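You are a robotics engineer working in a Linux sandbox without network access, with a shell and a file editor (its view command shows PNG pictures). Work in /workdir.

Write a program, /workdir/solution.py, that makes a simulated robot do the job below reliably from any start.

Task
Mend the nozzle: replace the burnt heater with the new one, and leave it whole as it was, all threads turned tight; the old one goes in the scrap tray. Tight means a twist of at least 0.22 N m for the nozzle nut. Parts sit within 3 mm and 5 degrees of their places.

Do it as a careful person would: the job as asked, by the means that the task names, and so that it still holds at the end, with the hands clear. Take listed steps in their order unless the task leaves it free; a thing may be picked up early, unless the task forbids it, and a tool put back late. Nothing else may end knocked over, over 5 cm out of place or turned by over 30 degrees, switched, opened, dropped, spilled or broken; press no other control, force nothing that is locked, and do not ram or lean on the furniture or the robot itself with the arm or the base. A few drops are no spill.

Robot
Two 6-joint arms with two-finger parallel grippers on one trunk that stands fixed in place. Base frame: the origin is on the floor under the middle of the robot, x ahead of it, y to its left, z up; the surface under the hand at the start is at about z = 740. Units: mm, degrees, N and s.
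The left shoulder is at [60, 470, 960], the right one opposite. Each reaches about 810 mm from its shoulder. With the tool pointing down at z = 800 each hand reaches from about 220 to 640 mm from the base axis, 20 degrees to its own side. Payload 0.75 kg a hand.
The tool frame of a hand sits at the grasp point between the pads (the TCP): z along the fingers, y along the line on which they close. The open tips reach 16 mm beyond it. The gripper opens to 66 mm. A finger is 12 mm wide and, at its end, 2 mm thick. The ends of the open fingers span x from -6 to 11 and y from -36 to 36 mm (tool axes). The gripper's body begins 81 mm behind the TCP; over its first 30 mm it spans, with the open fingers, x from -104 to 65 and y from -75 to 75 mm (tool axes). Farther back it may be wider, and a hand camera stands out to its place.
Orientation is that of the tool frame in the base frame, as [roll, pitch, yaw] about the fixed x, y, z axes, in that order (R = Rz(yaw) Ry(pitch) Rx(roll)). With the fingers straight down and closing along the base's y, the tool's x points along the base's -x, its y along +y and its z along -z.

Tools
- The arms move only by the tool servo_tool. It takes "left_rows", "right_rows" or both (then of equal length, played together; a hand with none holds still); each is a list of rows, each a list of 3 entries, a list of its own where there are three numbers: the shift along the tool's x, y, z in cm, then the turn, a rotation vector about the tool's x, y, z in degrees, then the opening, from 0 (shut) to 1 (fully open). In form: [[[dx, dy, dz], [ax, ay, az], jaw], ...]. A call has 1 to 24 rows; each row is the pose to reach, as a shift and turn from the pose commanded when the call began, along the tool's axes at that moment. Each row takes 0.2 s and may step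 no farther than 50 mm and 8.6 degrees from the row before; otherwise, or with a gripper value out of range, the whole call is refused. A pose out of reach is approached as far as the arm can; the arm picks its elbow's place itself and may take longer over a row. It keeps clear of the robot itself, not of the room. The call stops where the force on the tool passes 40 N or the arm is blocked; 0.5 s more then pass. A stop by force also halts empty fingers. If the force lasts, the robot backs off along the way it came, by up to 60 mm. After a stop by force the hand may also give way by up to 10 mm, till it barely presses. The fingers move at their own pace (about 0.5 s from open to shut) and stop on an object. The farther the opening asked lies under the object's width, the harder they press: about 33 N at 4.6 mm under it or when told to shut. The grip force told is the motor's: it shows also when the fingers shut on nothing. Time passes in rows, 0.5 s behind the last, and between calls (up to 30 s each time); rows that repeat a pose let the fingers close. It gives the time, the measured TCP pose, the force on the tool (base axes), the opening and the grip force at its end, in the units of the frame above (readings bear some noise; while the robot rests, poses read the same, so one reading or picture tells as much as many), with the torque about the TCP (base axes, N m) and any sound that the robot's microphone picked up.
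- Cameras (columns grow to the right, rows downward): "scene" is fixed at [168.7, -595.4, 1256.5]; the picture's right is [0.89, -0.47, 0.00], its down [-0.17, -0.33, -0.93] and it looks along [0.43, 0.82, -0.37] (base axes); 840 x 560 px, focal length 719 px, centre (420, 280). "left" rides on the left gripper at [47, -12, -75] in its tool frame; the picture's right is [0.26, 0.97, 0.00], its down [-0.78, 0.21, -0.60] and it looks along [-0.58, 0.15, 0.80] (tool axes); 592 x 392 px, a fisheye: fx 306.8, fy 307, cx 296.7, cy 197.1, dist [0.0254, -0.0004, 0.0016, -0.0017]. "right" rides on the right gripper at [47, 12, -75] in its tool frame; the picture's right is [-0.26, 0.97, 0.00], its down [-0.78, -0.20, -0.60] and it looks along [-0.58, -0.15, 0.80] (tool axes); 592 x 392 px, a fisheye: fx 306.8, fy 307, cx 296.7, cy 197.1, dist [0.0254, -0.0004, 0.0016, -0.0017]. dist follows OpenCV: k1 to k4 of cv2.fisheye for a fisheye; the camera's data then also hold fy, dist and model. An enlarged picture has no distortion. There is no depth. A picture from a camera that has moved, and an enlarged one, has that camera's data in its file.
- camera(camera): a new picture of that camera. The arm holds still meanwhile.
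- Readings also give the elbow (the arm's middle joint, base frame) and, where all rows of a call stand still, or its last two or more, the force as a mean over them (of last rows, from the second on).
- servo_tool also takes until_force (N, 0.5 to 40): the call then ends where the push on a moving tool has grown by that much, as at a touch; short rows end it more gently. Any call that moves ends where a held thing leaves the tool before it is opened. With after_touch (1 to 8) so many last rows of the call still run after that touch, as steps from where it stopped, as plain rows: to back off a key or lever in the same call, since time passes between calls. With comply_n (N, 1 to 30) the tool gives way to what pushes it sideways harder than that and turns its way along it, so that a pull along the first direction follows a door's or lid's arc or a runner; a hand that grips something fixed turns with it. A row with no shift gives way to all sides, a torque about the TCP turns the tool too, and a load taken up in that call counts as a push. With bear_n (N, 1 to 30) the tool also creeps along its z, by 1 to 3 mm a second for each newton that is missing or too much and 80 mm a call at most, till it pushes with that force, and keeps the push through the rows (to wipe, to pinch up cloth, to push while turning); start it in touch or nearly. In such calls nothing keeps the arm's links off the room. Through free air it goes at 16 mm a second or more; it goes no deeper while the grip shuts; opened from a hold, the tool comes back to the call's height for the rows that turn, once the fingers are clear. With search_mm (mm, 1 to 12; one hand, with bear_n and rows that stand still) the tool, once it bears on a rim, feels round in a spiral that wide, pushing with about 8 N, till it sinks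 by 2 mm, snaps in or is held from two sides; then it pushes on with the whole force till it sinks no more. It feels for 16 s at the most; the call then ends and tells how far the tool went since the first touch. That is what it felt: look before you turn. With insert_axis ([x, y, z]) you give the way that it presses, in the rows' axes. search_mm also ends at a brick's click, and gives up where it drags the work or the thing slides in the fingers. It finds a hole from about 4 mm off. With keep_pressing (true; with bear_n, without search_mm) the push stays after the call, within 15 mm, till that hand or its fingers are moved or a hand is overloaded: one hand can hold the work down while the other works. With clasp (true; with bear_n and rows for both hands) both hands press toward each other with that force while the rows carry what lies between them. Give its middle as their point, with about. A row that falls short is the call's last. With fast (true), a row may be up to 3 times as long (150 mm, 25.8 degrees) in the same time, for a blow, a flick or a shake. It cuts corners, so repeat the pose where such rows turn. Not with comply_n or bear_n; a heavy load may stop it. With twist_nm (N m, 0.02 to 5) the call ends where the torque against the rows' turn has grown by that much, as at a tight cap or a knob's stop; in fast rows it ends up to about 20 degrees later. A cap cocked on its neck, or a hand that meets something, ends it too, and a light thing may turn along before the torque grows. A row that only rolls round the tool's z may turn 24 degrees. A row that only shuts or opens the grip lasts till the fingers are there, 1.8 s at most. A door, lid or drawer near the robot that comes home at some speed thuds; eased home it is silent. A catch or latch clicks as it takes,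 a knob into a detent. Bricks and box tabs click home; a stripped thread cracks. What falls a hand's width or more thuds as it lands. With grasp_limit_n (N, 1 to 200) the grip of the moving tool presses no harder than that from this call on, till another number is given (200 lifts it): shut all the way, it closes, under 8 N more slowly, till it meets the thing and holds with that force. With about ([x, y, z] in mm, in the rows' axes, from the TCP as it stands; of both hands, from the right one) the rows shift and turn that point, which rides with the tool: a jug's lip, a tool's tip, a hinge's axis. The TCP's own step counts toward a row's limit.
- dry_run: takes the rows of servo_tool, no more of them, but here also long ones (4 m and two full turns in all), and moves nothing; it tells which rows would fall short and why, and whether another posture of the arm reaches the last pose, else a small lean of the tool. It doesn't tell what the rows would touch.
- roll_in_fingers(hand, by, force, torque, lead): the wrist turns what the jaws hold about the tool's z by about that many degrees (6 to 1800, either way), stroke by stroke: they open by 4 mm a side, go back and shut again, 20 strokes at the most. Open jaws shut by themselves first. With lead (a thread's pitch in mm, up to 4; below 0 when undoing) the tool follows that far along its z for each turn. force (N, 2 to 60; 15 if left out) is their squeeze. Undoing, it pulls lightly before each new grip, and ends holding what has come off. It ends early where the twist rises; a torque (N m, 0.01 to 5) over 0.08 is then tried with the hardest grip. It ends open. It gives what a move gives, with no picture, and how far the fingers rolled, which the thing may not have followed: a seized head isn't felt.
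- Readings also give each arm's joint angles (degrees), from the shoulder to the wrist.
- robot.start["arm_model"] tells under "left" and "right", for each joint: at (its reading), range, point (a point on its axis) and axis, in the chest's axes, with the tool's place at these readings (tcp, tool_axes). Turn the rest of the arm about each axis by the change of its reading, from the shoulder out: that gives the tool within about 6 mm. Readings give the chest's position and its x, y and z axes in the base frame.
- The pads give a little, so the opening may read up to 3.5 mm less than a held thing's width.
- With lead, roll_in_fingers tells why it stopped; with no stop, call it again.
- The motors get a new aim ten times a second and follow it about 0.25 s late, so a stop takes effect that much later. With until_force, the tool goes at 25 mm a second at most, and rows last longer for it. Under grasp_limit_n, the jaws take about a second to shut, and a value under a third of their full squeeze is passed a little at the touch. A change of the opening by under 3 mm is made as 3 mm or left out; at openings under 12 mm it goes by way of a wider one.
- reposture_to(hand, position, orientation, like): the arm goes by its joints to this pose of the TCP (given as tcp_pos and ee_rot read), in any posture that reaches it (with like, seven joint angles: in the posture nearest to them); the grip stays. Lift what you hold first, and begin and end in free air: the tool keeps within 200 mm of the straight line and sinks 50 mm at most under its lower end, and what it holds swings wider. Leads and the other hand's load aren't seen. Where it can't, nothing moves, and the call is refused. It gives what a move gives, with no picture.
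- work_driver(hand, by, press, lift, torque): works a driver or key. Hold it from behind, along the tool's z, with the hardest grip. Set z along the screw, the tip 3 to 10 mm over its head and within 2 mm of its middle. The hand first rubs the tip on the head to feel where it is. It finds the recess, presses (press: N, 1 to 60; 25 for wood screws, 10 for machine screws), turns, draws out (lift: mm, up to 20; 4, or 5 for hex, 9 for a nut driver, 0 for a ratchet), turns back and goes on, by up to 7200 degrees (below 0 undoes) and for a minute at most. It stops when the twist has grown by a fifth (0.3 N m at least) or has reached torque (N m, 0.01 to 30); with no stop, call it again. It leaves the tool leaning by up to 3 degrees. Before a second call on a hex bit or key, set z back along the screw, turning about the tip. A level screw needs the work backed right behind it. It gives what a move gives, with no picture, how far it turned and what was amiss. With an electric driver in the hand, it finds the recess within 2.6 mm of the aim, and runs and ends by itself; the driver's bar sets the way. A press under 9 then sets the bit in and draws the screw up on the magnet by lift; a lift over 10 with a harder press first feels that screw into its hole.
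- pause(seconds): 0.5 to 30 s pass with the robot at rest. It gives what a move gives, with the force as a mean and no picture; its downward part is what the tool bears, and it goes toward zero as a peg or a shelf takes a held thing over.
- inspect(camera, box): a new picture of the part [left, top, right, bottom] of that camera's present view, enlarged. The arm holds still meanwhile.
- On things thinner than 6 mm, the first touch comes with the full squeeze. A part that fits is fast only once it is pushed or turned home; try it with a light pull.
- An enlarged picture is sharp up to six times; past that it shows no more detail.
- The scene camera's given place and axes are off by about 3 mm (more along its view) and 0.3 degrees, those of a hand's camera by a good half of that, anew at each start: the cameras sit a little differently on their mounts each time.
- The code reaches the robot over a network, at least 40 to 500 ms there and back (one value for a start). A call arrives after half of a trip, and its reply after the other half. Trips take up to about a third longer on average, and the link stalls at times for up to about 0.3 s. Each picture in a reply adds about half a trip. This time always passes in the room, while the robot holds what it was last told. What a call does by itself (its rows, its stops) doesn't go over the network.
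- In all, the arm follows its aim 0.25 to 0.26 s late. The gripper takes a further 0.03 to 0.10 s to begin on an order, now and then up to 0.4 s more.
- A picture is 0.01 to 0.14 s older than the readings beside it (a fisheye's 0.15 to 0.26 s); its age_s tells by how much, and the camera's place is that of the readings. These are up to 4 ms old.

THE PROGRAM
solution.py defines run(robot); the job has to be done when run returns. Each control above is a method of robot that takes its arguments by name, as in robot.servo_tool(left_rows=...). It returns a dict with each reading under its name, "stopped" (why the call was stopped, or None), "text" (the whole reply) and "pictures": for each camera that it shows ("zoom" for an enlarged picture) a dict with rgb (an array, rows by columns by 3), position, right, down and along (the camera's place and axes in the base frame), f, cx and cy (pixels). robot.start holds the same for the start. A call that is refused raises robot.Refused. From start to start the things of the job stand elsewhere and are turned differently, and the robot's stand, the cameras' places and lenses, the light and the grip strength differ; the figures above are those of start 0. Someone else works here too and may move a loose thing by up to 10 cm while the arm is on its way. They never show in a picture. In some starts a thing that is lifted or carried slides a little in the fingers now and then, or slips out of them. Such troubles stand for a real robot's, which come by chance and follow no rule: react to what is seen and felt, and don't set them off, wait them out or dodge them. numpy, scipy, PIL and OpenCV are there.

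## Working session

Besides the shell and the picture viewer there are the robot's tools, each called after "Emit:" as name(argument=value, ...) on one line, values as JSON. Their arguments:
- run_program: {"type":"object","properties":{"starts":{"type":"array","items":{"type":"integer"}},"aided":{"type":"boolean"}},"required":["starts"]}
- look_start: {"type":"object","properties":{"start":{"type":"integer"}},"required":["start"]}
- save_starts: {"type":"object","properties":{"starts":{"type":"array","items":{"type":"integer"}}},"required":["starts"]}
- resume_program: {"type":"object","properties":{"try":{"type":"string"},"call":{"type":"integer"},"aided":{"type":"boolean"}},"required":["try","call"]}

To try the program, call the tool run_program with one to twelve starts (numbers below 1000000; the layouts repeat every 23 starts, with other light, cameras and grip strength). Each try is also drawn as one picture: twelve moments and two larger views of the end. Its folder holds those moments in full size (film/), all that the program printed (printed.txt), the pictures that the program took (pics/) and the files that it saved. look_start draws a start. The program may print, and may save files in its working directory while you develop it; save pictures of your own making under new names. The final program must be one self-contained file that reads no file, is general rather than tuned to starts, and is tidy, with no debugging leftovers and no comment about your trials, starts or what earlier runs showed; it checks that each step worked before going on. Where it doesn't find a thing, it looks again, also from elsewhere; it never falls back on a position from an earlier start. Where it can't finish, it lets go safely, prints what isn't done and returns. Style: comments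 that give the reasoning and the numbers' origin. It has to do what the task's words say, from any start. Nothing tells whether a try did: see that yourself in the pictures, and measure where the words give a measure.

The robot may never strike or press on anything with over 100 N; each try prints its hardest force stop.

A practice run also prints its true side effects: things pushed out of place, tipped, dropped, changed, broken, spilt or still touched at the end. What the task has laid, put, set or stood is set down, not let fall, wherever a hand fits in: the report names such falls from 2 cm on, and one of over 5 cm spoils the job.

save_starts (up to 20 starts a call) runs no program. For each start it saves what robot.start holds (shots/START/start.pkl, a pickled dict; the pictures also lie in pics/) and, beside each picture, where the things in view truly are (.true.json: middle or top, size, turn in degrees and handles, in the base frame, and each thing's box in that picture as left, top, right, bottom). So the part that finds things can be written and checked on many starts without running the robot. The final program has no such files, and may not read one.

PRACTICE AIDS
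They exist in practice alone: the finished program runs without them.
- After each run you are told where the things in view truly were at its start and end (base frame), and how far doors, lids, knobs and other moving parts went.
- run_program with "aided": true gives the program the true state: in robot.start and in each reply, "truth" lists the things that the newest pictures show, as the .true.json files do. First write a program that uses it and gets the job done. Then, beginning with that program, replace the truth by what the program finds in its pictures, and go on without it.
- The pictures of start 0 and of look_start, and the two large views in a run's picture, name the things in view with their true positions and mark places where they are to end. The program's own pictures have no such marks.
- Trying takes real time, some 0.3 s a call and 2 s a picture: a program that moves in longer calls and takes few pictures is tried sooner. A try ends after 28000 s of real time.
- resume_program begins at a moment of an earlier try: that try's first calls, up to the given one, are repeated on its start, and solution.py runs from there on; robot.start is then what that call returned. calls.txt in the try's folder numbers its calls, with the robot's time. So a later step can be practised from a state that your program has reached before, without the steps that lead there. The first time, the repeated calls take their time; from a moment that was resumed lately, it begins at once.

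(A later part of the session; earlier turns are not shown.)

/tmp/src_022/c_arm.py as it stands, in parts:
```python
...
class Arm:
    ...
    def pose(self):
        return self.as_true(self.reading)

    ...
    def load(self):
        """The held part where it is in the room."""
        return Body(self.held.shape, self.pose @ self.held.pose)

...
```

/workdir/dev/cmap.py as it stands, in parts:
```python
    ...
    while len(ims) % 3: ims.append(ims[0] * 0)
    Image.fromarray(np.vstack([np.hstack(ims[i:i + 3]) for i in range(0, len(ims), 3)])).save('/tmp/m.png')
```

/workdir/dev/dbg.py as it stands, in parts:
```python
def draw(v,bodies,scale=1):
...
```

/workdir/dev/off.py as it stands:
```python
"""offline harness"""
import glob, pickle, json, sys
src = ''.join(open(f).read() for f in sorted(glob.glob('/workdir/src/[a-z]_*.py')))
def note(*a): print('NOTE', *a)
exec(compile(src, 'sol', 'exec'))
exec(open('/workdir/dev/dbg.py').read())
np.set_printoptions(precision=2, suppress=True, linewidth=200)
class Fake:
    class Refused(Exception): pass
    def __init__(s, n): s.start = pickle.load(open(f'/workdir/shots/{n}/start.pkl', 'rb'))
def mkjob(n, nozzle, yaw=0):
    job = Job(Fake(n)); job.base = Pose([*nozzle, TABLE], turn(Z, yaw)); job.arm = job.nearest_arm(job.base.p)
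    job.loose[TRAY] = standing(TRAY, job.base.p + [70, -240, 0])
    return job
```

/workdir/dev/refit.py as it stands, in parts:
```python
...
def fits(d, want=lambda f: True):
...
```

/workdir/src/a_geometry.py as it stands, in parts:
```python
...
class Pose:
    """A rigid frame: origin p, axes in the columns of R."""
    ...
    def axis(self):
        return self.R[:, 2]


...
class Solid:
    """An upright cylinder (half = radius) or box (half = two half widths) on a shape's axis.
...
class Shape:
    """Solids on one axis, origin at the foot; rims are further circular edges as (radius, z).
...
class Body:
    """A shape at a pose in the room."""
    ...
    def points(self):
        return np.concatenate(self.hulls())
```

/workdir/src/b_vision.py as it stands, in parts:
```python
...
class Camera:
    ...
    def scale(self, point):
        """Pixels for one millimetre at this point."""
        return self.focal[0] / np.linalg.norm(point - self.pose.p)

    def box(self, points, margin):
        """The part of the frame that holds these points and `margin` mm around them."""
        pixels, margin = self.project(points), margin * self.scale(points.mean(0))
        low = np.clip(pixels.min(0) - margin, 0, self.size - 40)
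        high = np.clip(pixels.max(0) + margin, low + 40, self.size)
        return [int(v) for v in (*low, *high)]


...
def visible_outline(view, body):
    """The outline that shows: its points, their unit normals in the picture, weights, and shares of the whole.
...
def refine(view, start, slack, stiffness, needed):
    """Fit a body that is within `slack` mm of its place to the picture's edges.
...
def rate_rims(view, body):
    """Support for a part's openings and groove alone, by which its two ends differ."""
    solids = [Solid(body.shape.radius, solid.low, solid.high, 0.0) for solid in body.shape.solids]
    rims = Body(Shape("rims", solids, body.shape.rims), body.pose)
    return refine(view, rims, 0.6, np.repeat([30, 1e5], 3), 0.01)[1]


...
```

Emit:
run_program(starts=[168,169,171,178,186,191,192,167,170,173], aided=true)

```text
start 168: the program ran to its end; ended at 1277 s after 496 calls; force stops 0; side effects: none; picture: runs/025_start168/film.png
truly, at the start (base frame, mm): insulating ring middle [490.0, -150.0, 787.0], turned -90.0 degrees; new heater middle [529.0, 98.0, 771.0], turned 47.0 degrees; cover tube middle [490.0, -150.0, 825.0], turned -90.0 degrees; copper tip middle [490.0, -150.0, 877.0], turned -90.0 degrees; nozzle nut middle [490.0, -150.0, 872.0], turned -90.0 degrees; scrap top [560.0, -390.0, 744.0], turned -90.0 degrees; geared core middle [360.0, 230.0, 780.0], turned -81.0 degrees; tip holder middle [570.0, 220.0, 751.0], turned -90.0 degrees
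truly, at the end (base frame, mm): insulating ring middle [490.0, -150.0, 787.0], turned -90.0 degrees; cover tube middle [491.0, -149.0, 825.0], turned -70.0 degrees; copper tip middle [490.0, -150.0, 877.0], turned -86.0 degrees; nozzle nut middle [490.0, -150.0, 872.0], turned -173.0 degrees; burnt heater middle [565.0, -390.0, 775.0], turned -119.0 degrees; scrap top [561.0, -390.0, 744.0], turned -90.0 degrees; geared core middle [360.0, 230.0, 780.0], turned -81.0 degrees
Trying again, since injected.
Trying again, since injected.
Trying again, since injected.
Trying again, since injected.
Done: the heater is replaced and the nut is tight.

start 169: the program ran to its end; ended at 1186 s after 507 calls; force stops 0; side effects: none; picture: runs/025_start169/film.png
truly, at the start (base frame, mm): insulating ring middle [490.0, -100.0, 787.0], turned -90.0 degrees; new heater middle [475.0, 112.0, 771.0], turned -154.0 degrees; cover tube middle [490.0, -100.0, 825.0], turned -90.0 degrees; copper tip middle [490.0, -100.0, 877.0], turned -90.0 degrees; nozzle nut middle [490.0, -100.0, 872.0], turned -90.0 degrees; scrap top [560.0, -340.0, 744.0], turned -90.0 degrees; geared core middle [360.0, 280.0, 780.0], turned -81.0 degrees
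truly, at the end (base frame, mm): insulating ring middle [490.0, -100.0, 787.0], turned -91.0 degrees; cover tube middle [491.0, -100.0, 825.0], turned 20.0 degrees; copper tip middle [490.0, -100.0, 877.0], turned -89.0 degrees; nozzle nut middle [490.0, -100.0, 872.0], turned -108.0 degrees; burnt heater middle [565.0, -340.0, 775.0], turned -118.0 degrees; scrap top [561.0, -340.0, 744.0], turned -90.0 degrees; geared core middle [360.0, 280.0, 780.0], turned -81.0 degrees
Trying again, since the right arm did not get there (stopped in row 21 (right hand): the held thing left the tool; the commanded pose is now the measured one).
Trying again, since injected.
Done: the heater is replaced and the nut is tight.

start 171: the program ran to its end; ended at 2558 s after 967 calls; force stops 0; side effects: none; picture: runs/025_start171/film.png
truly, at the start (base frame, mm): insulating ring middle [540.0, 150.0, 787.0], turned -90.0 degrees; new heater middle [447.0, 72.0, 771.0], turned -127.0 degrees; cover tube middle [540.0, 150.0, 825.0], turned -90.0 degrees; copper tip middle [540.0, 150.0, 877.0], turned -90.0 degrees; nozzle nut middle [540.0, 150.0, 872.0], turned -90.0 degrees; scrap top [610.0, -90.0, 744.0], turned -90.0 degrees
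truly, at the end (base frame, mm): insulating ring middle [540.0, 150.0, 787.0], turned -90.0 degrees; cover tube middle [540.0, 150.0, 825.0], turned -139.0 degrees; copper tip middle [540.0, 150.0, 877.0], turned -90.0 degrees; nozzle nut middle [540.0, 150.0, 872.0], turned -97.0 degrees; burnt heater middle [597.0, -89.0, 775.0], turned -137.0 degrees; scrap top [610.0, -90.0, 744.0], turned -90.0 degrees
Trying again, since injected.
Trying again, since injected.
Trying again, since the left arm did not get there (stopped in row 7 (left hand): the held thing left the tool; the commanded pose is now the measured one).
Trying again, since injected.
Trying again, since injected.
Trying again, since the left arm did not get there (stopped in row 7 (left hand): the held thing left the tool; the commanded pose is now the measured one).
Done: the heater is replaced and the nut is tight.

start 178: the program ran to its end; ended at 1155 s after 500 calls; force stops 0; side effects: none; picture: runs/025_start178/film.png
truly, at the start (base frame, mm): insulating ring middle [490.0, -100.0, 787.0], turned -90.0 degrees; new heater middle [617.0, 81.0, 771.0], turned 119.0 degrees; cover tube middle [490.0, -100.0, 825.0], turned -90.0 degrees; copper tip middle [490.0, -100.0, 877.0], turned -90.0 degrees; nozzle nut middle [490.0, -100.0, 872.0], turned -90.0 degrees; scrap top [560.0, -340.0, 744.0], turned -90.0 degrees; geared core middle [360.0, 280.0, 780.0], turned -81.0 degrees; scrap tray middle [560.0, -340.0, 757.0], turned -90.0 degrees
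truly, at the end (base frame, mm): insulating ring middle [490.0, -100.0, 787.0], turned -90.0 degrees; cover tube middle [490.0, -100.0, 825.0], turned 108.0 degrees; copper tip middle [490.0, -100.0, 877.0], turned -90.0 degrees; nozzle nut middle [490.0, -100.0, 872.0], turned -113.0 degrees; burnt heater middle [564.0, -338.0, 775.0], turned -118.0 degrees; scrap top [561.0, -340.0, 744.0], turned -90.0 degrees; geared core middle [360.0, 280.0, 780.0], turned -81.0 degrees
Trying again, since injected.
Trying again, since injected.
Trying again, since injected.
Trying again, since the nozzle nut has slid to the fingers' ends.
Done: the heater is replaced and the nut is tight.

start 186: the program ran to its end; ended at 1049 s after 433 calls; force stops 0; side effects: none; picture: runs/025_start186/film.png
truly, at the start (base frame, mm): insulating ring middle [490.0, -100.0, 787.0], turned -90.0 degrees; new heater middle [553.0, 41.0, 771.0], turned 146.0 degrees; cover tube middle [490.0, -100.0, 825.0], turned -90.0 degrees; copper tip middle [490.0, -100.0, 877.0], turned -90.0 degrees; nozzle nut middle [490.0, -100.0, 872.0], turned -90.0 degrees; scrap top [560.0, -340.0, 744.0], turned -90.0 degrees; scrap tray middle [560.0, -340.0, 757.0], turned -90.0 degrees; geared core middle [360.0, 280.0, 780.0], turned -81.0 degrees
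truly, at the end (base frame, mm): insulating ring middle [490.0, -100.0, 787.0], turned -90.0 degrees; new heater middle [490.0, -100.0, 823.0], turned -113.0 degrees; cover tube middle [490.0, -100.0, 825.0], turned -73.0 degrees; copper tip middle [490.0, -100.0, 877.0], turned -91.0 degrees; nozzle nut middle [376.0, -192.0, 753.0], turned -94.0 degrees; burnt heater middle [565.0, -338.0, 775.0], turned -120.0 degrees; scrap top [560.0, -340.0, 744.0], turned -90.0 degrees; geared core middle [360.0, 280.0, 780.0], turned -81.0 degrees
Trying again, since injected.
Trying again, since injected.
Trying again, since the hand's camera does not show the nozzle as it should be.
Trying again, since the hand's camera does not show the nozzle as it should be.
Trying again, since the hand's camera does not show the nozzle as it should be.
Trying again, since the hand's camera does not show the nozzle as it should be.
Trying again, since the hand's camera does not show the nozzle as it should be.
Trying again, since the hand's camera does not show the nozzle as it should be.
Trying again, since the hand's camera does not show the nozzle as it should be.
Trying again, since the hand's camera does not show the nozzle as it should be.
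Trying again, since the hand's camera does not show the nozzle as it should be.
Trying again, since the hand's camera does not show the nozzle as it should be.
Trying again, since the hand's camera does not show the nozzle as it should be.
Trying again, since the hand's camera does not show the nozzle as it should be.
Trying again, since the hand's camera does not show the nozzle as it should be.
Stopped, since the cover tube could not be brought to its place. Not done: fit the cover; put the nut on; tighten the nut.

start 191: the program ran to its end; ended at 1441 s after 563 calls; force stops 0; side effects: hn cover was dropped, not set down; hn nut was dropped, not set down; picture: runs/025_start191/film.png
truly, at the start (base frame, mm): insulating ring middle [490.0, -150.0, 787.0], turned -90.0 degrees; new heater middle [529.0, 98.0, 771.0], turned 47.0 degrees; cover tube middle [490.0, -150.0, 825.0], turned -90.0 degrees; copper tip middle [490.0, -150.0, 877.0], turned -90.0 degrees; nozzle nut middle [490.0, -150.0, 872.0], turned -90.0 degrees; scrap top [560.0, -390.0, 744.0], turned -90.0 degrees; geared core middle [360.0, 230.0, 780.0], turned -81.0 degrees; scrap tray middle [560.0, -390.0, 757.0], turned -90.0 degrees; tip holder middle [570.0, 220.0, 751.0], turned -90.0 degrees
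truly, at the end (base frame, mm): insulating ring middle [490.0, -150.0, 787.0], turned -90.0 degrees; cover tube middle [491.0, -150.0, 825.0], turned -24.0 degrees; copper tip middle [490.0, -150.0, 877.0], turned -90.0 degrees; nozzle nut middle [325.0, -254.0, 753.0], turned 151.0 degrees; burnt heater middle [559.0, -390.0, 775.0], turned -127.0 degrees; scrap top [561.0, -390.0, 744.0], turned -90.0 degrees; geared core middle [360.0, 230.0, 780.0], turned -81.0 degrees
Trying again, since the right arm did not get there (stopped in row 9 (right hand): the held thing left the tool; the commanded pose is now the measured one).
Trying again, since the nozzle nut lies another way round.
Trying again, since injected.
Trying again, since injected.
Trying again, since injected.
Trying again, since the nozzle nut lies another way round.
Trying again, since the nozzle nut lies another way round.
Trying again, since the nozzle nut lies another way round.
Trying again, since the nozzle nut lies another way round.
Trying again, since the nozzle nut lies another way round.
Trying again, since the nozzle nut lies another way round.
Trying again, since the nozzle nut lies another way round.
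Trying again, since the nozzle nut lies another way round.
Trying again, since the nozzle nut lies another way round.
Trying again, since the nozzle nut lies another way round.
Trying again, since the nozzle nut lies another way round.
Trying again, since the nozzle nut lies another way round.
Trying again, since the nozzle nut lies another way round.
Trying again, since the nozzle nut lies another way round.
Stopped, since the nozzle nut could not be brought to its place. Not done: put the nut on; tighten the nut.

start 192: the program ran to its end; ended at 1507 s after 658 calls; force stops 0; side effects: none; picture: runs/025_start192/film.png
truly, at the start (base frame, mm): insulating ring middle [490.0, -100.0, 787.0], turned -90.0 degrees; new heater middle [475.0, 111.0, 771.0], turned -154.0 degrees; cover tube middle [490.0, -100.0, 825.0], turned -90.0 degrees; copper tip middle [490.0, -100.0, 877.0], turned -90.0 degrees; nozzle nut middle [490.0, -100.0, 872.0], turned -90.0 degrees; scrap top [560.0, -340.0, 744.0], turned -90.0 degrees; geared core middle [360.0, 280.0, 780.0], turned -81.0 degrees; scrap tray middle [560.0, -340.0, 757.0], turned -90.0 degrees
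truly, at the end (base frame, mm): insulating ring middle [490.0, -100.0, 787.0], turned -90.0 degrees; new heater middle [490.0, -100.0, 823.0], turned -46.0 degrees; cover tube middle [490.0, -100.0, 825.0], turned -94.0 degrees; copper tip middle [490.0, -100.0, 877.0], turned -89.0 degrees; nozzle nut middle [490.0, -100.0, 872.0], turned -108.0 degrees; burnt heater middle [560.0, -339.0, 775.0], turned -121.0 degrees; scrap top [561.0, -340.0, 744.0], turned -90.0 degrees; geared core middle [360.0, 280.0, 780.0], turned -81.0 degrees
Trying again, since injected.
Trying again, since injected.
Trying again, since injected.
Done: the heater is replaced and the nut is tight.

start 167: the program ran to its end; ended at 1157 s after 521 calls; force stops 0; side effects: none; picture: runs/025_start167/film.png
truly, at the start (base frame, mm): insulating ring middle [490.0, 100.0, 787.0], turned -90.0 degrees; new heater middle [499.0, 280.0, 771.0], turned -139.0 degrees; cover tube middle [490.0, 100.0, 825.0], turned -90.0 degrees; copper tip middle [490.0, 100.0, 877.0], turned -90.0 degrees; nozzle nut middle [490.0, 100.0, 872.0], turned -90.0 degrees; scrap top [560.0, -140.0, 744.0], turned -90.0 degrees; scrap tray middle [560.0, -140.0, 757.0], turned -90.0 degrees; geared core middle [360.0, 480.0, 780.0], turned -81.0 degrees
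truly, at the end (base frame, mm): insulating ring middle [490.0, 100.0, 787.0], turned -90.0 degrees; cover tube middle [491.0, 100.0, 825.0], turned -86.0 degrees; copper tip middle [490.0, 100.0, 877.0], turned -90.0 degrees; nozzle nut middle [490.0, 100.0, 872.0], turned 155.0 degrees; burnt heater middle [571.0, -129.0, 775.0], turned 76.0 degrees; scrap top [567.0, -139.0, 744.0], turned -93.0 degrees; geared core middle [360.0, 480.0, 780.0], turned -81.0 degrees
Trying again, since the nozzle nut does not come up.
Trying again, since injected.
Trying again, since injected.
Trying again, since the scrap tray is not where it was.
Trying again, since injected.
Done: the heater is replaced and the nut is tight.

start 170: the program ran to its end; ended at 1132 s after 517 calls; force stops 0; side effects: none; picture: runs/025_start170/film.png
truly, at the start (base frame, mm): insulating ring middle [490.0, 100.0, 787.0], turned -90.0 degrees; new heater middle [448.0, 272.0, 771.0], turned 122.0 degrees; cover tube middle [490.0, 100.0, 825.0], turned -90.0 degrees; copper tip middle [490.0, 100.0, 877.0], turned -90.0 degrees; nozzle nut middle [490.0, 100.0, 872.0], turned -90.0 degrees; scrap top [560.0, -140.0, 744.0], turned -90.0 degrees; geared core middle [360.0, 480.0, 780.0], turned -81.0 degrees; scrap tray middle [560.0, -140.0, 757.0], turned -90.0 degrees; tip holder middle [570.0, 470.0, 751.0], turned -90.0 degrees
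truly, at the end (base frame, mm): insulating ring middle [490.0, 100.0, 787.0], turned -90.0 degrees; cover tube middle [491.0, 100.0, 825.0], turned -23.0 degrees; copper tip middle [490.0, 100.0, 877.0], turned -87.0 degrees; nozzle nut middle [490.0, 100.0, 872.0], turned -115.0 degrees; burnt heater middle [560.0, -141.0, 775.0], turned -116.0 degrees; scrap top [561.0, -140.0, 744.0], turned -90.0 degrees; geared core middle [360.0, 480.0, 780.0], turned -81.0 degrees
Trying again, since injected.
Trying again, since injected.
Trying again, since the left arm did not get there (stopped in row 1 (left hand): the held thing left the tool; the commanded pose is now the measured one).
Trying again, since injected.
Trying again, since the left arm did not get there (stopped in row 7 (left hand): the held thing left the tool; the commanded pose is now the measured one).
Trying again, since injected.
Trying again, since the left arm did not get there (left hand out of reach, approached as far as the arm can: row 9 (row 9: the arm would meet the robot's body; short by 6.0 mm and 0.0 degrees)).
Trying again, since the left arm did not get there (left hand out of reach, approached as far as the arm can: row 7 (row 7: the arm would meet the robot's body; short by 4.0 mm and 0.0 degrees)).
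Done: the heater is replaced and the nut is tight.

start 173: the program ran to its end; ended at 519 s after 245 calls; force stops 0; side effects: hn nut is still touched; picture: runs/025_start173/film.png
truly, at the start (base frame, mm): insulating ring middle [490.0, 200.0, 787.0], turned -90.0 degrees; new heater middle [588.0, 108.0, 771.0], turned -102.0 degrees; cover tube middle [490.0, 200.0, 825.0], turned -90.0 degrees; copper tip middle [490.0, 200.0, 877.0], turned -90.0 degrees; nozzle nut middle [490.0, 200.0, 872.0], turned -90.0 degrees; scrap top [560.0, -40.0, 744.0], turned -90.0 degrees; scrap tray middle [560.0, -40.0, 757.0], turned -90.0 degrees; geared core middle [360.0, 580.0, 780.0], turned -81.0 degrees
truly, at the end (base frame, mm): insulating ring middle [490.0, 200.0, 787.0], turned -90.0 degrees; new heater middle [588.0, 108.0, 771.0], turned -102.0 degrees; cover tube middle [490.0, 200.0, 825.0], turned -90.0 degrees; copper tip middle [490.0, 200.0, 877.0], turned -90.0 degrees; nozzle nut middle [181.0, 179.0, 757.0], turned -164.0 degrees; scrap top [560.0, -40.0, 744.0], turned -90.0 degrees
Trying again, since injected.
Stopped, since the nozzle nut was not found. Not done: take the nut off; take the cover off; put the burnt heater in the tray; fit the new heater; fit the cover; put the nut on; tighten the nut.
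```

```bash
cd /workdir; echo == 186; grep -n -E "NOTE (bring|INJECT|TROUBLE|on post|peck|seat)|STOPPED|TEXT" runs/025_start186/log.txt | cut -c1-170 | tail -32 | head -24; echo == 167;  grep -n -E "NOTE (bring|INJECT|TROUBLE|on post|stroke)|STOPPED|TEXT|lift<" runs/025_start167/log.txt | cut -c1-170 | head -22
```

```text
== 186
94:[236s #109] NOTE bring nozzle nut right tilt 15.00 from [ 489.2  -102.72  877.61] [0. 0. 1.] to [ 375.24 -200.26  752.5 ] [0. 0. 1.]
114:[282s #128] NOTE bring cover tube right tilt 15.00 from [ 489.2  -102.72  825.5 ] [0. 0. 1.] to [ 325.24 -125.26  773.5 ] [0. 0. 1.]
124:[304s #137] NOTE INJECT slide cover tube 22.92
139:[333s #152] NOTE bring burnt heater right tilt 15.00 from [ 489.2  -102.72  823.  ] [0. 0. 1.] to [ 559.86 -345.19  775.  ] [0. 0. 1.]
163:[391s #177] NOTE bring new heater left tilt 25.00 from [548.82  33.81 772.97] [0. 0. 1.] to [359.2  -30.82 771.  ] [0. 0. 1.]
175:[422s #191] NOTE INJECT drop new heater [ 58.1  142.74  91.01]
176:[423s #192] TEXT ['heard: thud']
177:[424s #193] NOTE TROUBLE injected
202:[480s #223] NOTE bring new heater left tilt 70.00 from [522.7   77.25 757.31] [-0.42  0.91 -0.01] to [325.24  -0.26 755.15] [0.87 0.5  0.  ]
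232:[562s #258] NOTE bring new heater left tilt 42.00 from [325.95  -0.38 759.66] [ 0.87  0.49 -0.01] to [434.2   44.18 755.15] [-1.  0.  0.]
270:[681s #304] NOTE bring new heater left tilt 42.00 from [435.79  41.88 751.86] [-1.    0.02 -0.01] to [350.24 -25.26 771.  ] [0. 0. 1.]
287:[730s #324] NOTE bring new heater right tilt 15.00 from [351.53 -28.59 777.67] [0.02 0.01 1.  ] to [ 489.2  -102.72  823.  ] [0. 0. 1.]
312:[793s #346] NOTE peck new heater 131.50 (-0.2, 0) -11.09 [ -0.13   0.16 120.42]
325:[818s #356] NOTE peck new heater 117.00 (-0.2, 0) -9.08 [ -0.29  -0.67 107.92]
328:[822s #358] NOTE seat 0.62
333:[828s #364] NOTE on post new heater 51.66
334:[828s #364] NOTE bring cover tube right tilt 15.00 from [ 324.3  -122.43  774.  ] [-0.  0.  1.] to [ 489.2  -102.72  825.5 ] [0. 0. 1.]
346:[865s #374] NOTE INJECT drop cover tube [ -0.04  -0.99 169.46]
347:[867s #376] NOTE TROUBLE injected
353:[876s #384] NOTE TROUBLE the hand's camera does not show the nozzle as it should be
358:[890s #388] NOTE TROUBLE the hand's camera does not show the nozzle as it should be
363:[903s #392] NOTE TROUBLE the hand's camera does not show the nozzle as it should be
368:[916s #396] NOTE TROUBLE the hand's camera does not show the nozzle as it should be
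373:[929s #400] NOTE TROUBLE the hand's camera does not show the nozzle as it should be
== 167
45:[84s #48] NOTE on post nozzle nut 119.13
51:[110s #55] NOTE stroke 0 [ -1.79  -1.93 140.76] 32.30 0.03
58:[128s #64] NOTE stroke 1 [ -2.09  -1.33 144.26] 32.30 0.03
61:[139s #69] NOTE stroke 2 [ -2.09  -0.63 146.56] 32.30 0.04
64:[150s #74] NOTE stroke 3 [ -2.39  -0.23 145.46] 32.30 0.05
67:[161s #79] NOTE stroke 4 [ -2.59  -0.33 147.56] 32.30 0.03
71:[174s #85] NOTE stroke 5 [ -2.69   0.07 146.36] 32.30 0.01
77:[180s #92] NOTE on post nozzle nut 124.94
80:[189s #94] NOTE bring nozzle nut left tilt 15.00 from [493.19  97.17 877.44] [0. 0. 1.] to [379.48 195.01 752.5 ] [0. 0. 1.]
85:[201s #98] NOTE INJECT slide nozzle nut 10.11
87:[204s #101]   follow lift<take 5 at [493.65  95.17 894.6 ] miss [-1.08 -0.28 15.1 ] way [ 0 -1 -1 -1  1  1] lag [ 0.14 -2.9  -0.33  0.13 -0.12 -0.07]
93:[212s #108] NOTE on post nozzle nut 125.83
98:[220s #111] NOTE on post nozzle nut 125.43
106:[246s #120] NOTE stroke 0 [ -3.13   0.81 149.18] 32.30 -0.02
112:[263s #128] NOTE stroke 1 [ -2.93  -0.49 146.98] 32.30 0.01
114:[268s #132] NOTE TROUBLE the nozzle nut does not come up
117:[273s #134] NOTE bring nozzle nut left tilt 15.00 from [493.19  97.17 877.5 ] [0. 0. 1.] to [379.48 195.01 752.5 ] [0. 0. 1.]
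122:[288s #139]   follow lift<take 5 at [492.06  96.12 904.63] miss [0.72 0.09 4.8 ] way [ 0 -1 -1 -1  1  1] lag [ 0.15 -3.13 -0.68 -0.11  0.02  0.42]
123:[290s #140]   follow lift<take 3 at [492.36  96.12 924.03] miss [ 0.49 -0.11  5.4 ] way [ 1 -1 -1 -1  1  1] lag [ 0.15 -3.32 -0.41 -0.12 -0.25  0.38]
129:[300s #144] NOTE INJECT drop nozzle nut [-114.79   98.5    23.07]
130:[302s #146] NOTE TROUBLE injected
146:[336s #162] NOTE bring cover tube left tilt 15.00 from [493.19  97.17 825.5 ] [0. 0. 1.] to [379.48 195.01 773.5 ] [0. 0. 1.]
```

```bash
cd /workdir; echo == 191; grep -n -E "NOTE (bring|INJECT|TROUBLE|on post)|STOPPED|TEXT" runs/025_start191/log.txt | cut -c1-170 | head -30; echo == 173;  grep -n -E "NOTE (bring|INJECT|TROUBLE|on post)|STOPPED|TEXT" runs/025_start173/log.txt | cut -c1-170 | head
```

```text
== 191
20:[58s #20] NOTE on post nozzle nut 118.88
49:[153s #61] NOTE on post nozzle nut 125.17
52:[162s #63] NOTE bring nozzle nut right tilt 15.00 from [ 491.49 -148.13  877.67] [0. 0. 1.] to [ 371.24 -237.8   752.5 ] [0. 0. 1.]
61:[184s #71] STOPPED stopped in row 9 (right hand): the held thing left the tool; the commanded pose is now the measured one ['left_ft_force: [0.6, -0.3, -0.4]', 'left_o
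62:[184s #71] NOTE TROUBLE the right arm did not get there (stopped in row 9 (right hand): the held thing left the tool; the commanded pose is now the measured one)
102:[272s #113] NOTE bring nozzle nut right tilt 132.00 from [ 325.31 -246.85  751.15] [-0.03  0.02 -1.  ] to [ 371.24 -312.8   757.05] [0. 1. 0.]
109:[288s #118] NOTE TROUBLE the nozzle nut lies another way round
112:[302s #121] NOTE bring cover tube right tilt 15.00 from [ 491.49 -148.13  825.5 ] [0. 0. 1.] to [ 421.24 -287.8   773.5 ] [0. 0. 1.]
118:[324s #127] NOTE INJECT drop cover tube [ -0.61   1.92 164.5 ]
119:[326s #128] TEXT ['heard: thud']
120:[327s #129] NOTE TROUBLE injected
126:[336s #136] NOTE on post cover tube 50.99
129:[344s #138] NOTE bring cover tube right tilt 15.00 from [ 491.49 -148.13  824.49] [0. 0. 1.] to [ 421.24 -287.8   773.5 ] [0. 0. 1.]
138:[369s #146] NOTE INJECT drop cover tube [ -67.13 -136.17  182.78]
139:[370s #147] TEXT ['heard: thud']
140:[372s #148] NOTE TROUBLE injected
192:[489s #200] NOTE bring cover tube right tilt 42.00 from [ 285.65 -410.07  758.61] [0.73 0.68 0.01] to [ 421.24 -287.8   773.5 ] [0. 0. 1.]
214:[550s #223] NOTE bring burnt heater right tilt 15.00 from [ 491.49 -148.13  823.  ] [0. 0. 1.] to [ 568.  -396.7  775. ] [0. 0. 1.]
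219:[573s #228] NOTE INJECT slide burnt heater 23.00
241:[624s #252] NOTE bring new heater left tilt 15.00 from [529.61  99.6  766.  ] [ 0.01 -0.    1.  ] to [346.24 -87.8  771.  ] [0. 0. 1.]
252:[659s #265] NOTE INJECT drop new heater [-146.34   61.82   64.72]
253:[661s #267] NOTE TROUBLE injected
281:[720s #299] NOTE bring new heater right tilt 50.00 from [ 363.05 -122.14  757.32] [-0.4   0.92 -0.  ] to [ 396.24 -387.8   771.  ] [0. 0. 1.]
301:[774s #322] NOTE bring new heater right tilt 15.00 from [ 403.85 -389.57  769.86] [-0.03 -0.    1.  ] to [ 491.49 -148.13  823.  ] [0. 0. 1.]
343:[857s #357] NOTE on post new heater 51.94
344:[857s #357] NOTE bring cover tube right tilt 15.00 from [ 426.2  -287.17  770.26] [-0.03 -0.03  1.  ] to [ 491.49 -148.13  825.5 ] [0. 0. 1.]
389:[941s #392] NOTE on post cover tube 52.90
390:[941s #392] NOTE bring nozzle nut right tilt 15.00 from [ 320.26 -252.06  751.5 ] [-0.03 -0.03  1.  ] to [ 491.49 -148.13  877.5 ] [0. 0. 1.]
394:[953s #395] NOTE TROUBLE the nozzle nut lies another way round
409:[994s #412] NOTE bring nozzle nut right tilt 132.00 from [ 324.63 -249.84  751.28] [-0. -0. -1.] to [ 396.24 -387.8   757.05] [0. 1. 0.]
== 173
19:[49s #19] NOTE on post nozzle nut 119.18
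50:[138s #62] NOTE on post nozzle nut 125.55
53:[147s #64] NOTE bring nozzle nut left tilt 15.00 from [489.84 198.3  878.05] [0. 0. 1.] to [363.05 228.46 752.5 ] [0. 0. 1.]
63:[168s #73] NOTE INJECT drop nozzle nut [-32.11   5.12 188.82]
64:[169s #74] TEXT ['heard: thud']
65:[170s #75] NOTE TROUBLE injected
71:[178s #82] NOTE on post nozzle nut None
```

```bash
cd /workdir; sed -n 346,353p runs/025_start186/log.txt | cut -c1-170; grep -E "fit f.*nozzle nut" runs/025_start191/log.txt | sed -n '5,70p' | cut -c1-140 | awk '{ if ($0 ~ /0\.[4-9][0-9] \[/) print }' | head -40; cat dev/refit.py
```

```text
[865s #374] NOTE INJECT drop cover tube [ -0.04  -0.99 169.46]
[867s #376] NOTE TROUBLE injected
[872s #379]   follow let_go<recover 7 at [ 479.06 -115.5  1045.32] miss [0.19 0.16 3.21] way [ 0 -1 -1  0  1  1] lag [ 0.02 -2.6  -1.2   0.2   0.42  0.19]
[876s #381]   follow stand_off<view_nozzle 11 at [ 432.66 -150.7   955.22] miss [-0.85 -0.32 -0.22] way [ 1  1  1  1 -1 -1] lag [ 0.13 -0.49  0.52 -0.03 -0.55  0.05]
[876s #382] fit f096 sight<calibrate nozzle 0.21 [ 489.27 -102.19  739.67] axis [0.05 0.  ] share 1.00
[876s #383] fit f097 sight<calibrate nozzle 0.22 [ 489.   -102.17  739.66] axis [0.05 0.03] share 1.00
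[876s #384] fit f098 sight<calibrate nozzle 0.23 [ 489.14 -102.26  740.1 ] axis [-0.08 -0.02] share 1.00
[876s #384] NOTE TROUBLE the hand's camera does not show the nozzle as it should be
[195s #84] fit f023 examine<search nozzle nut 0.41 [ 451.55 -188.58  776.18] axis [ -0.4  -57.29] share 1.00
[195s #85] fit f024 sight<search nozzle nut 0.52 [ 766.34 -168.84  756.83] axis [-8.68 56.63] share 1.00
[195s #88] fit f027 sight<search nozzle nut 0.51 [ 747.87 -171.86  758.91] axis [-8.96 56.59] share 1.00
[195s #89] fit f028 sight<search nozzle nut 0.55 [ 322.03 -245.99  740.38] axis [ 0.1  -0.11] share 1.00
[195s #90] fit f029 sight<examine nozzle nut 0.61 [ 322.15 -245.84  737.28] axis [ 1.19 -1.98] share 1.00
[195s #90] fit f030 examine<search nozzle nut 0.65 [ 322.7  -246.73  762.21] axis [-1.41  2.29] share 1.00
[222s #92] fit f031 sight<examine nozzle nut 0.63 [ 325.65 -247.1   763.65] axis [-1.57  1.17] share 1.00
[222s #92] fit f032 examine<find nozzle nut 0.64 [ 324.3  -247.32  743.65] axis [-0.65 -2.58] share 1.00
[284s #116] fit f035 sight<examine nozzle nut 0.56 [ 320.8  -251.92  763.9 ] axis [1.85 1.44] share 1.00
[284s #116] fit f036 examine<confirm nozzle nut 0.56 [ 321.63 -251.37  738.77] axis [-1.95 -1.54] share 1.00
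[288s #118] fit f037 sight<examine nozzle nut 0.60 [ 319.89 -252.31  764.16] axis [1.52 1.36] share 1.00
[288s #118] fit f038 examine<confirm nozzle nut 0.60 [ 320.58 -251.74  739.01] axis [-1.47 -1.47] share 1.00
[953s #395] fit f127 sight<examine nozzle nut 0.63 [ 324.64 -249.96  739.07] axis [-0.25 -1.28] share 1.00
[953s #395] fit f128 examine<confirm nozzle nut 0.64 [ 324.69 -249.81  763.78] axis [-0.25 -0.12] share 1.00
[1008s #415] fit f129 sight<examine nozzle nut 0.57 [ 320.72 -251.92  763.6 ] axis [1.84 1.28] share 1.00
[1008s #415] fit f130 examine<confirm nozzle nut 0.57 [ 321.55 -251.59  738.54] axis [-2.   -1.34] share 1.00
[1014s #417] fit f131 sight<examine nozzle nut 0.61 [ 319.8  -253.15  764.08] axis [1.71 1.28] share 1.00
[1014s #417] fit f132 examine<confirm nozzle nut 0.60 [ 320.54 -252.5   738.9 ] axis [-1.6  -1.44] share 1.00
[1024s #419] fit f133 sight<examine nozzle nut 0.62 [ 324.98 -249.89  739.29] axis [-0.39 -1.29] share 1.00
[1024s #419] fit f134 examine<confirm nozzle nut 0.64 [ 324.97 -249.69  763.91] axis [-0.41 -0.03] share 1.00
[1078s #439] fit f135 sight<examine nozzle nut 0.57 [ 320.79 -251.8   763.39] axis [1.79 1.4 ] share 1.00
[1078s #439] fit f136 examine<confirm nozzle nut 0.57 [ 321.58 -251.39  738.31] axis [-1.9  -1.45] share 1.00
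[1084s #441] fit f137 sight<examine nozzle nut 0.61 [ 319.87 -252.85  764.06] axis [1.61 1.43] share 1.00
[1084s #441] fit f138 examine<confirm nozzle nut 0.60 [ 320.6  -252.16  738.89] axis [-1.6  -1.51] share 1.00
[1093s #443] fit f139 sight<examine nozzle nut 0.63 [ 324.85 -249.84  739.49] axis [-0.46 -1.28] share 1.00
[1093s #443] fit f140 examine<confirm nozzle nut 0.64 [ 324.84 -249.63  764.1 ] axis [-0.3  -0.07] share 1.00
[1148s #463] fit f141 sight<examine nozzle nut 0.57 [ 320.81 -251.89  763.63] axis [1.77 1.33] share 1.00
[1148s #463] fit f142 examine<confirm nozzle nut 0.58 [ 321.63 -251.5   738.55] axis [-1.98 -1.4 ] share 1.00
[1154s #465] fit f143 sight<examine nozzle nut 0.61 [ 319.76 -252.73  763.79] axis [1.71 1.37] share 1.00
[1154s #465] fit f144 examine<confirm nozzle nut 0.59 [ 320.51 -251.95  738.58] axis [-1.69 -1.51] share 1.00
[1164s #467] fit f145 sight<examine nozzle nut 0.62 [ 325.03 -249.78  739.52] axis [-0.39 -1.3 ] share 1.00
[1164s #467] fit f146 examine<confirm nozzle nut 0.63 [ 325.02 -249.63  764.21] axis [-0.29 -0.04] share 1.00
[1215s #487] fit f147 sight<examine nozzle nut 0.57 [ 320.96 -252.02  763.46] axis [1.86 1.32] share 1.00
[1215s #487] fit f148 examine<confirm nozzle nut 0.58 [ 321.79 -251.67  738.4 ] axis [-2.05 -1.41] share 1.00
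[1221s #489] fit f149 sight<examine nozzle nut 0.61 [ 319.84 -252.71  763.79] axis [1.64 1.35] share 1.00
[1221s #489] fit f150 examine<confirm nozzle nut 0.59 [ 320.55 -252.05  738.62] axis [-1.62 -1.44] share 1.00
[1231s #491] fit f151 sight<examine nozzle nut 0.62 [ 325.08 -249.85  739.25] axis [-0.31 -1.3 ] share 1.00
[1231s #491] fit f152 examine<confirm nozzle nut 0.63 [ 325.09 -249.71  763.93] axis [-0.29 -0.04] share 1.00
[1285s #511] fit f153 sight<examine nozzle nut 0.57 [ 321.07 -251.94  763.8 ] axis [1.85 1.33] share 1.00
[1285s #511] fit f154 examine<confirm nozzle nut 0.59 [ 321.91 -251.5   738.71] axis [-1.99 -1.41] share 1.00
"""load the saved fits of a run"""
exec(open('/workdir/dev/off.py').read())
import hashlib, os
SHAPES = {s.name: s for s in (NUT, COVER, OLD_HEATER, NEW_HEATER, TRAY)}
def fits(d, want=lambda f: True):
    idx = d + '/md5.pkl'
    if not os.path.exists(idx):
        from PIL import Image
        pickle.dump({hashlib.md5(np.ascontiguousarray(np.asarray(Image.open(p))[..., :3]).tobytes()).hexdigest(): p for p in glob.glob(d + '/pics/*.png')}, open(idx, 'wb'))
    pics = pickle.load(open(idx, 'rb'))
    for p in sorted(glob.glob(d + '/f*.pkl')):
        f = pickle.load(open(p, 'rb'))
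        if not want(f) or f['md5'] not in pics: continue
        view = View(loadpic(pics[f['md5']][:-4])); view.pose = Pose(*f['pose']); view.blind = cv2.imdecode(f['blind'], 0)
        shape = SHAPES.get(f['shape'])
        if shape is None:
            solids = []
            for v in f['solids']:
                s = Solid(1, 0, 1); vars(s).update(v); solids.append(s)
            shape = Shape(f['shape'], solids)
        yield p, f, view, shape
```

```bash
cd /workdir/runs/025_start191; python3 - <<'E'
import os
os.chdir('/workdir')
exec(open('/workdir/dev/refit.py').read())
from PIL import Image
ims=[]
for p,f,view,shape in fits('runs/025_start191', lambda f:f['shape']=='nozzle nut' and f['who'].startswith(('sight<examine','examine'))):
    if p[-7:-4] in ('029','030','031','032','035','036','037','038','127','128'):
        b=Body(shape,Pose(*f['result'][:2])); im=draw(view,[b]) if f['who'].startswith('examine') or 1 else view.rgb
        x0,y0,x1,y1=view.box(b.points(),4); im=cv2.resize(im[y0:y1,x0:x1],(360,360)); im=(255*(im/255.)**0.6).astype(np.uint8)
        cv2.putText(im,f"{p[-7:-4]} z{b.pose.axis[2]:+.0f} s{f['result'][2]:.2f} r{rate_rims(view,b):.2f}",(4,18),0,.6,(255,255,0),2); ims.append(im)
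Image.fromarray(np.vstack([np.hstack(ims[0::2]),np.hstack(ims[1::2])])).save('/tmp/m.png')
E
```

```text
(no output)
```

View /tmp/m.png

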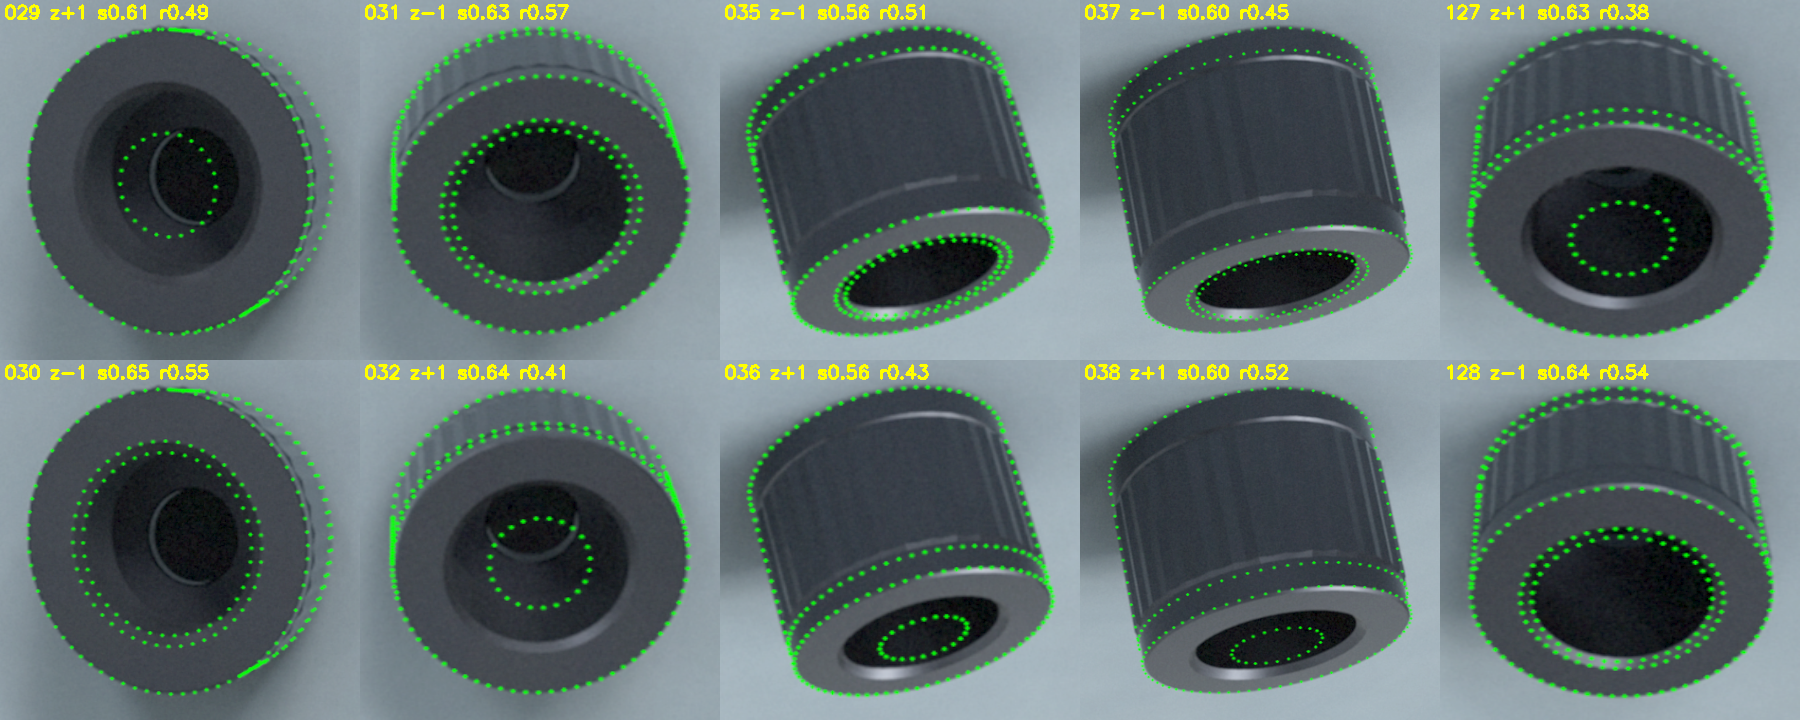

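```bash
cd /workdir; cat > /tmp/t21.py <<'E'
import os
os.chdir('/workdir')
exec(open('/workdir/dev/refit.py').read())
def rate(view, body, rims):
    solids = [Solid(body.shape.radius, solid.low, solid.high, 0.0) for solid in body.shape.solids]
    b = Body(Shape("rims", solids, rims), body.pose)
    n = len(visible_outline(view, b)[0]) if rims else 0
    return refine(view, b, 0.6, np.repeat([30, 1e5], 3), 0.01)[1], n
out = []
for d in sorted(glob.glob('runs/0*_start*'))[int(sys.argv[1])::2]:
    if not glob.glob(d + '/f001.pkl'): continue
    last = None
    for p, f, view, shape in fits(d, lambda f: f['shape'] in ('nozzle nut', 'cover tube') and f['who'].startswith(('sight<examine', 'examine'))):
        b = Body(shape, Pose(*f['result'][:2]))
        if f['who'].startswith('sight'): last = (f, b); continue
        if not last or last[0]['md5'] != f['md5'] or max(f['result'][2], last[0]['result'][2]) < .48: continue
        a = last[1]; op = [r for r in shape.rims if r[0] < shape.radius - 1]; gr = [r for r in shape.rims if r[0] >= shape.radius - 1]
        sight = (view.pose.p - a.middle) / np.linalg.norm(view.pose.p - a.middle)
        out.append(dict(p=p, who=f['who'], name=shape.name, az=a.pose.axis[2], face=abs(sight @ a.pose.axis), sup=(last[0]['result'][2], f['result'][2]), all=(rate(view, a, shape.rims)[0], rate(view, b, shape.rims)[0]), op=(rate(view, a, op)[0], rate(view, b, op)[0]), gr=(rate(view, a, gr)[0], rate(view, b, gr)[0]), scale=view.scale(a.middle), hand=view.pose.p[2] < 1200 and np.linalg.norm(view.pose.p - a.middle) < 550))
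pickle.dump(out, open(f'/tmp/flip{sys.argv[1]}.pkl', 'wb')); print(len(out))
E
(timeout 570 python3 /tmp/t21.py 0 & timeout 570 python3 /tmp/t21.py 1; wait)
```

```text
271
340
```

```bash
cd /workdir; cat > /tmp/t22.py <<'E'
import pickle, numpy as np
R = pickle.load(open('/tmp/flip0.pkl','rb')) + pickle.load(open('/tmp/flip1.pkl','rb'))
d = lambda r,k: r[k][0]-r[k][1]
for name in ('nozzle nut','cover tube'):
    for up in (True, False):
        S = [r for r in R if r['name']==name and (abs(r['az'])>.9)==up]
        print('==', name, 'vertical' if up else 'lying', len(S))
        if up:
            for k in ('sup','all','op','gr'):
                v = np.array([d(r,k)*np.sign(r['az']) for r in S]); print(k, np.round(np.percentile(v,[0,2,5,10,25,50,90]),2))
        for r in S:
            old = d(r,'sup')+d(r,'all'); new = d(r,'sup')+d(r,'op')
            sg = np.sign(r['az']) if up else 1
            if (up and (old*sg<0.06 or new*sg<0.1)) or (not up and (old*new<0 or abs(new)<.1)):
                print(r['p'][5:-4], r['who'][8:], f"face {r['face']:.2f} sc {r['scale']:.1f} sup {d(r,'sup')*sg:+.2f} all {d(r,'all')*sg:+.2f} op {d(r,'op')*sg:+.2f} gr {d(r,'gr')*sg:+.2f}")
E
python3 /tmp/t22.py | awk '!/025_start191\/f1[3-9]|025_start191\/f2/' | head -120
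```

```text
== nozzle nut vertical 231
sup [-0.1  -0.03 -0.02  0.    0.11  0.18  0.25]
all [-0.3  -0.23 -0.15 -0.05  0.33  0.39  0.52]
op [-0.41 -0.29 -0.23 -0.05  0.36  0.45  0.64]
gr [-0.43 -0.19 -0.11 -0.09  0.07  0.11  0.17]
019_start0/f033 search face 0.88 sc 5.3 sup -0.10 all -0.11 op -0.22 gr -0.02
019_start0/f038 find face 0.97 sc 4.9 sup -0.09 all -0.25 op -0.41 gr -0.04
019_start0/f040 confirm face 0.42 sc 4.6 sup +0.02 all -0.29 op -0.04 gr -0.11
019_start0/f042 confirm face 0.78 sc 4.6 sup -0.03 all -0.30 op -0.36 gr -0.38
025_start191/f030 search face 0.99 sc 5.9 sup -0.05 all -0.07 op -0.26 gr +0.26
025_start191/f032 find face 0.96 sc 4.9 sup +0.01 all -0.16 op -0.33 gr -0.01
025_start191/f036 confirm face 0.46 sc 4.6 sup +0.00 all -0.08 op -0.22 gr -0.12
025_start191/f038 confirm face 0.41 sc 7.9 sup -0.01 all +0.07 op -0.05 gr -0.04
025_start191/f128 confirm face 0.84 sc 4.5 sup -0.01 all -0.16 op -0.23 gr -0.12
019_start14/f067 search face 0.73 sc 4.3 sup -0.02 all -0.24 op -0.20 gr -0.37
019_start14/f075 search face 0.73 sc 4.3 sup -0.02 all -0.23 op -0.19 gr -0.37
019_start14/f077 find face 0.77 sc 4.9 sup -0.04 all -0.29 op -0.25 gr -0.43
== nozzle nut lying 20
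015_start8/f079 search face 0.02 sc 3.4 sup +0.25 all -0.58 op -0.01 gr +0.06
025_start167/f118 search face 0.03 sc 5.9 sup -0.10 all -0.39 op +0.87 gr -0.51
019_start7/f069 find face 0.06 sc 4.6 sup +0.02 all +0.44 op -0.00 gr +0.46
== cover tube vertical 228
sup [-0.24  0.14  0.2   0.22  0.26  0.29  0.33]
all [-0.45  0.3   0.48  0.53  0.61  0.71  0.78]
op [-0.5   0.41  0.54  0.64  0.74  0.85  0.91]
gr [-0.74  0.06  0.18  0.24  0.32  0.44  0.58]
019_start2/f206 search face 0.80 sc 5.2 sup -0.08 all -0.11 op -0.32 gr +0.10
019_start2/f213 find face 0.95 sc 4.3 sup -0.24 all -0.33 op -0.50 gr +0.29
019_start2/f215 confirm face 0.46 sc 3.8 sup -0.10 all -0.39 op -0.13 gr -0.74
019_start2/f217 confirm face 0.42 sc 5.1 sup -0.10 all -0.45 op -0.20 gr -0.74
== cover tube lying 132
019_start2/f079 search face 0.47 sc 5.0 sup +0.06 all -0.08 op +0.03 gr -0.01
019_start2/f123 search face 0.41 sc 5.1 sup +0.06 all -0.12 op +0.01 gr -0.06
019_start2/f134 search face 0.30 sc 6.7 sup -0.01 all -0.00 op -0.03 gr -0.02
019_start2/f137 search face 0.23 sc 6.7 sup -0.05 all -0.09 op -0.00 gr -0.15
019_start2/f140 search face 0.78 sc 8.4 sup +0.00 all +0.06 op -0.48 gr -0.03
019_start2/f158 search face 0.06 sc 2.9 sup +0.01 all +0.18 op -0.02 gr +0.65
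019_start2/f162 search face 0.08 sc 4.4 sup +0.07 all +0.33 op -0.04 gr +0.65
019_start2/f166 search face 0.21 sc 2.9 sup +0.04 all -0.01 op +0.00 gr -0.02
025_start169/f027 search face 0.05 sc 2.8 sup +0.03 all +0.42 op -0.11 gr -0.02
025_start169/f043 find face 0.08 sc 3.6 sup +0.04 all +0.22 op -0.25 gr +0.61
025_start171/f078 search face 0.01 sc 4.3 sup +0.08 all +0.41 op +0.02 gr +0.71
025_start171/f144 confirm face 0.28 sc 3.9 sup +0.10 all +0.35 op -0.00 gr +0.61
025_start171/f202 confirm face 0.29 sc 4.4 sup +0.09 all +0.31 op -0.01 gr +0.64
025_start171/f221 search face 0.13 sc 4.8 sup +0.08 all +0.36 op -0.13 gr +0.69
025_start191/f075 find face 0.03 sc 3.2 sup +0.08 all +0.30 op -0.07 gr +0.54
016_start7/f063 search face 0.07 sc 5.2 sup +0.08 all +0.33 op -0.12 gr +0.67
016_start7/f091 search face 0.05 sc 3.4 sup +0.06 all +0.03 op +0.00 gr -0.07
019_start14/f095 find face 0.09 sc 3.6 sup +0.06 all +0.22 op -0.19 gr +0.52
019_start14/f113 search face 0.33 sc 5.2 sup -0.06 all -0.16 op -0.00 gr -0.47
019_start7/f196 search face 0.07 sc 7.8 sup +0.03 all +0.02 op -0.01 gr +0.06
022_start163/f081 search face 0.06 sc 3.9 sup -0.01 all +0.00 op +0.02 gr -0.55
022_start163/f087 search face 0.06 sc 3.9 sup -0.01 all +0.01 op +0.03 gr -0.57
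022_start166/f064 search face 0.13 sc 3.3 sup +0.09 all -0.03 op +0.00 gr +0.03
022_start166/f095 find face 0.44 sc 3.8 sup +0.02 all +0.21 op +0.08 gr +0.33
025_start170/f044 find face 0.13 sc 3.7 sup +0.07 all +0.37 op +0.01 gr +0.59
```

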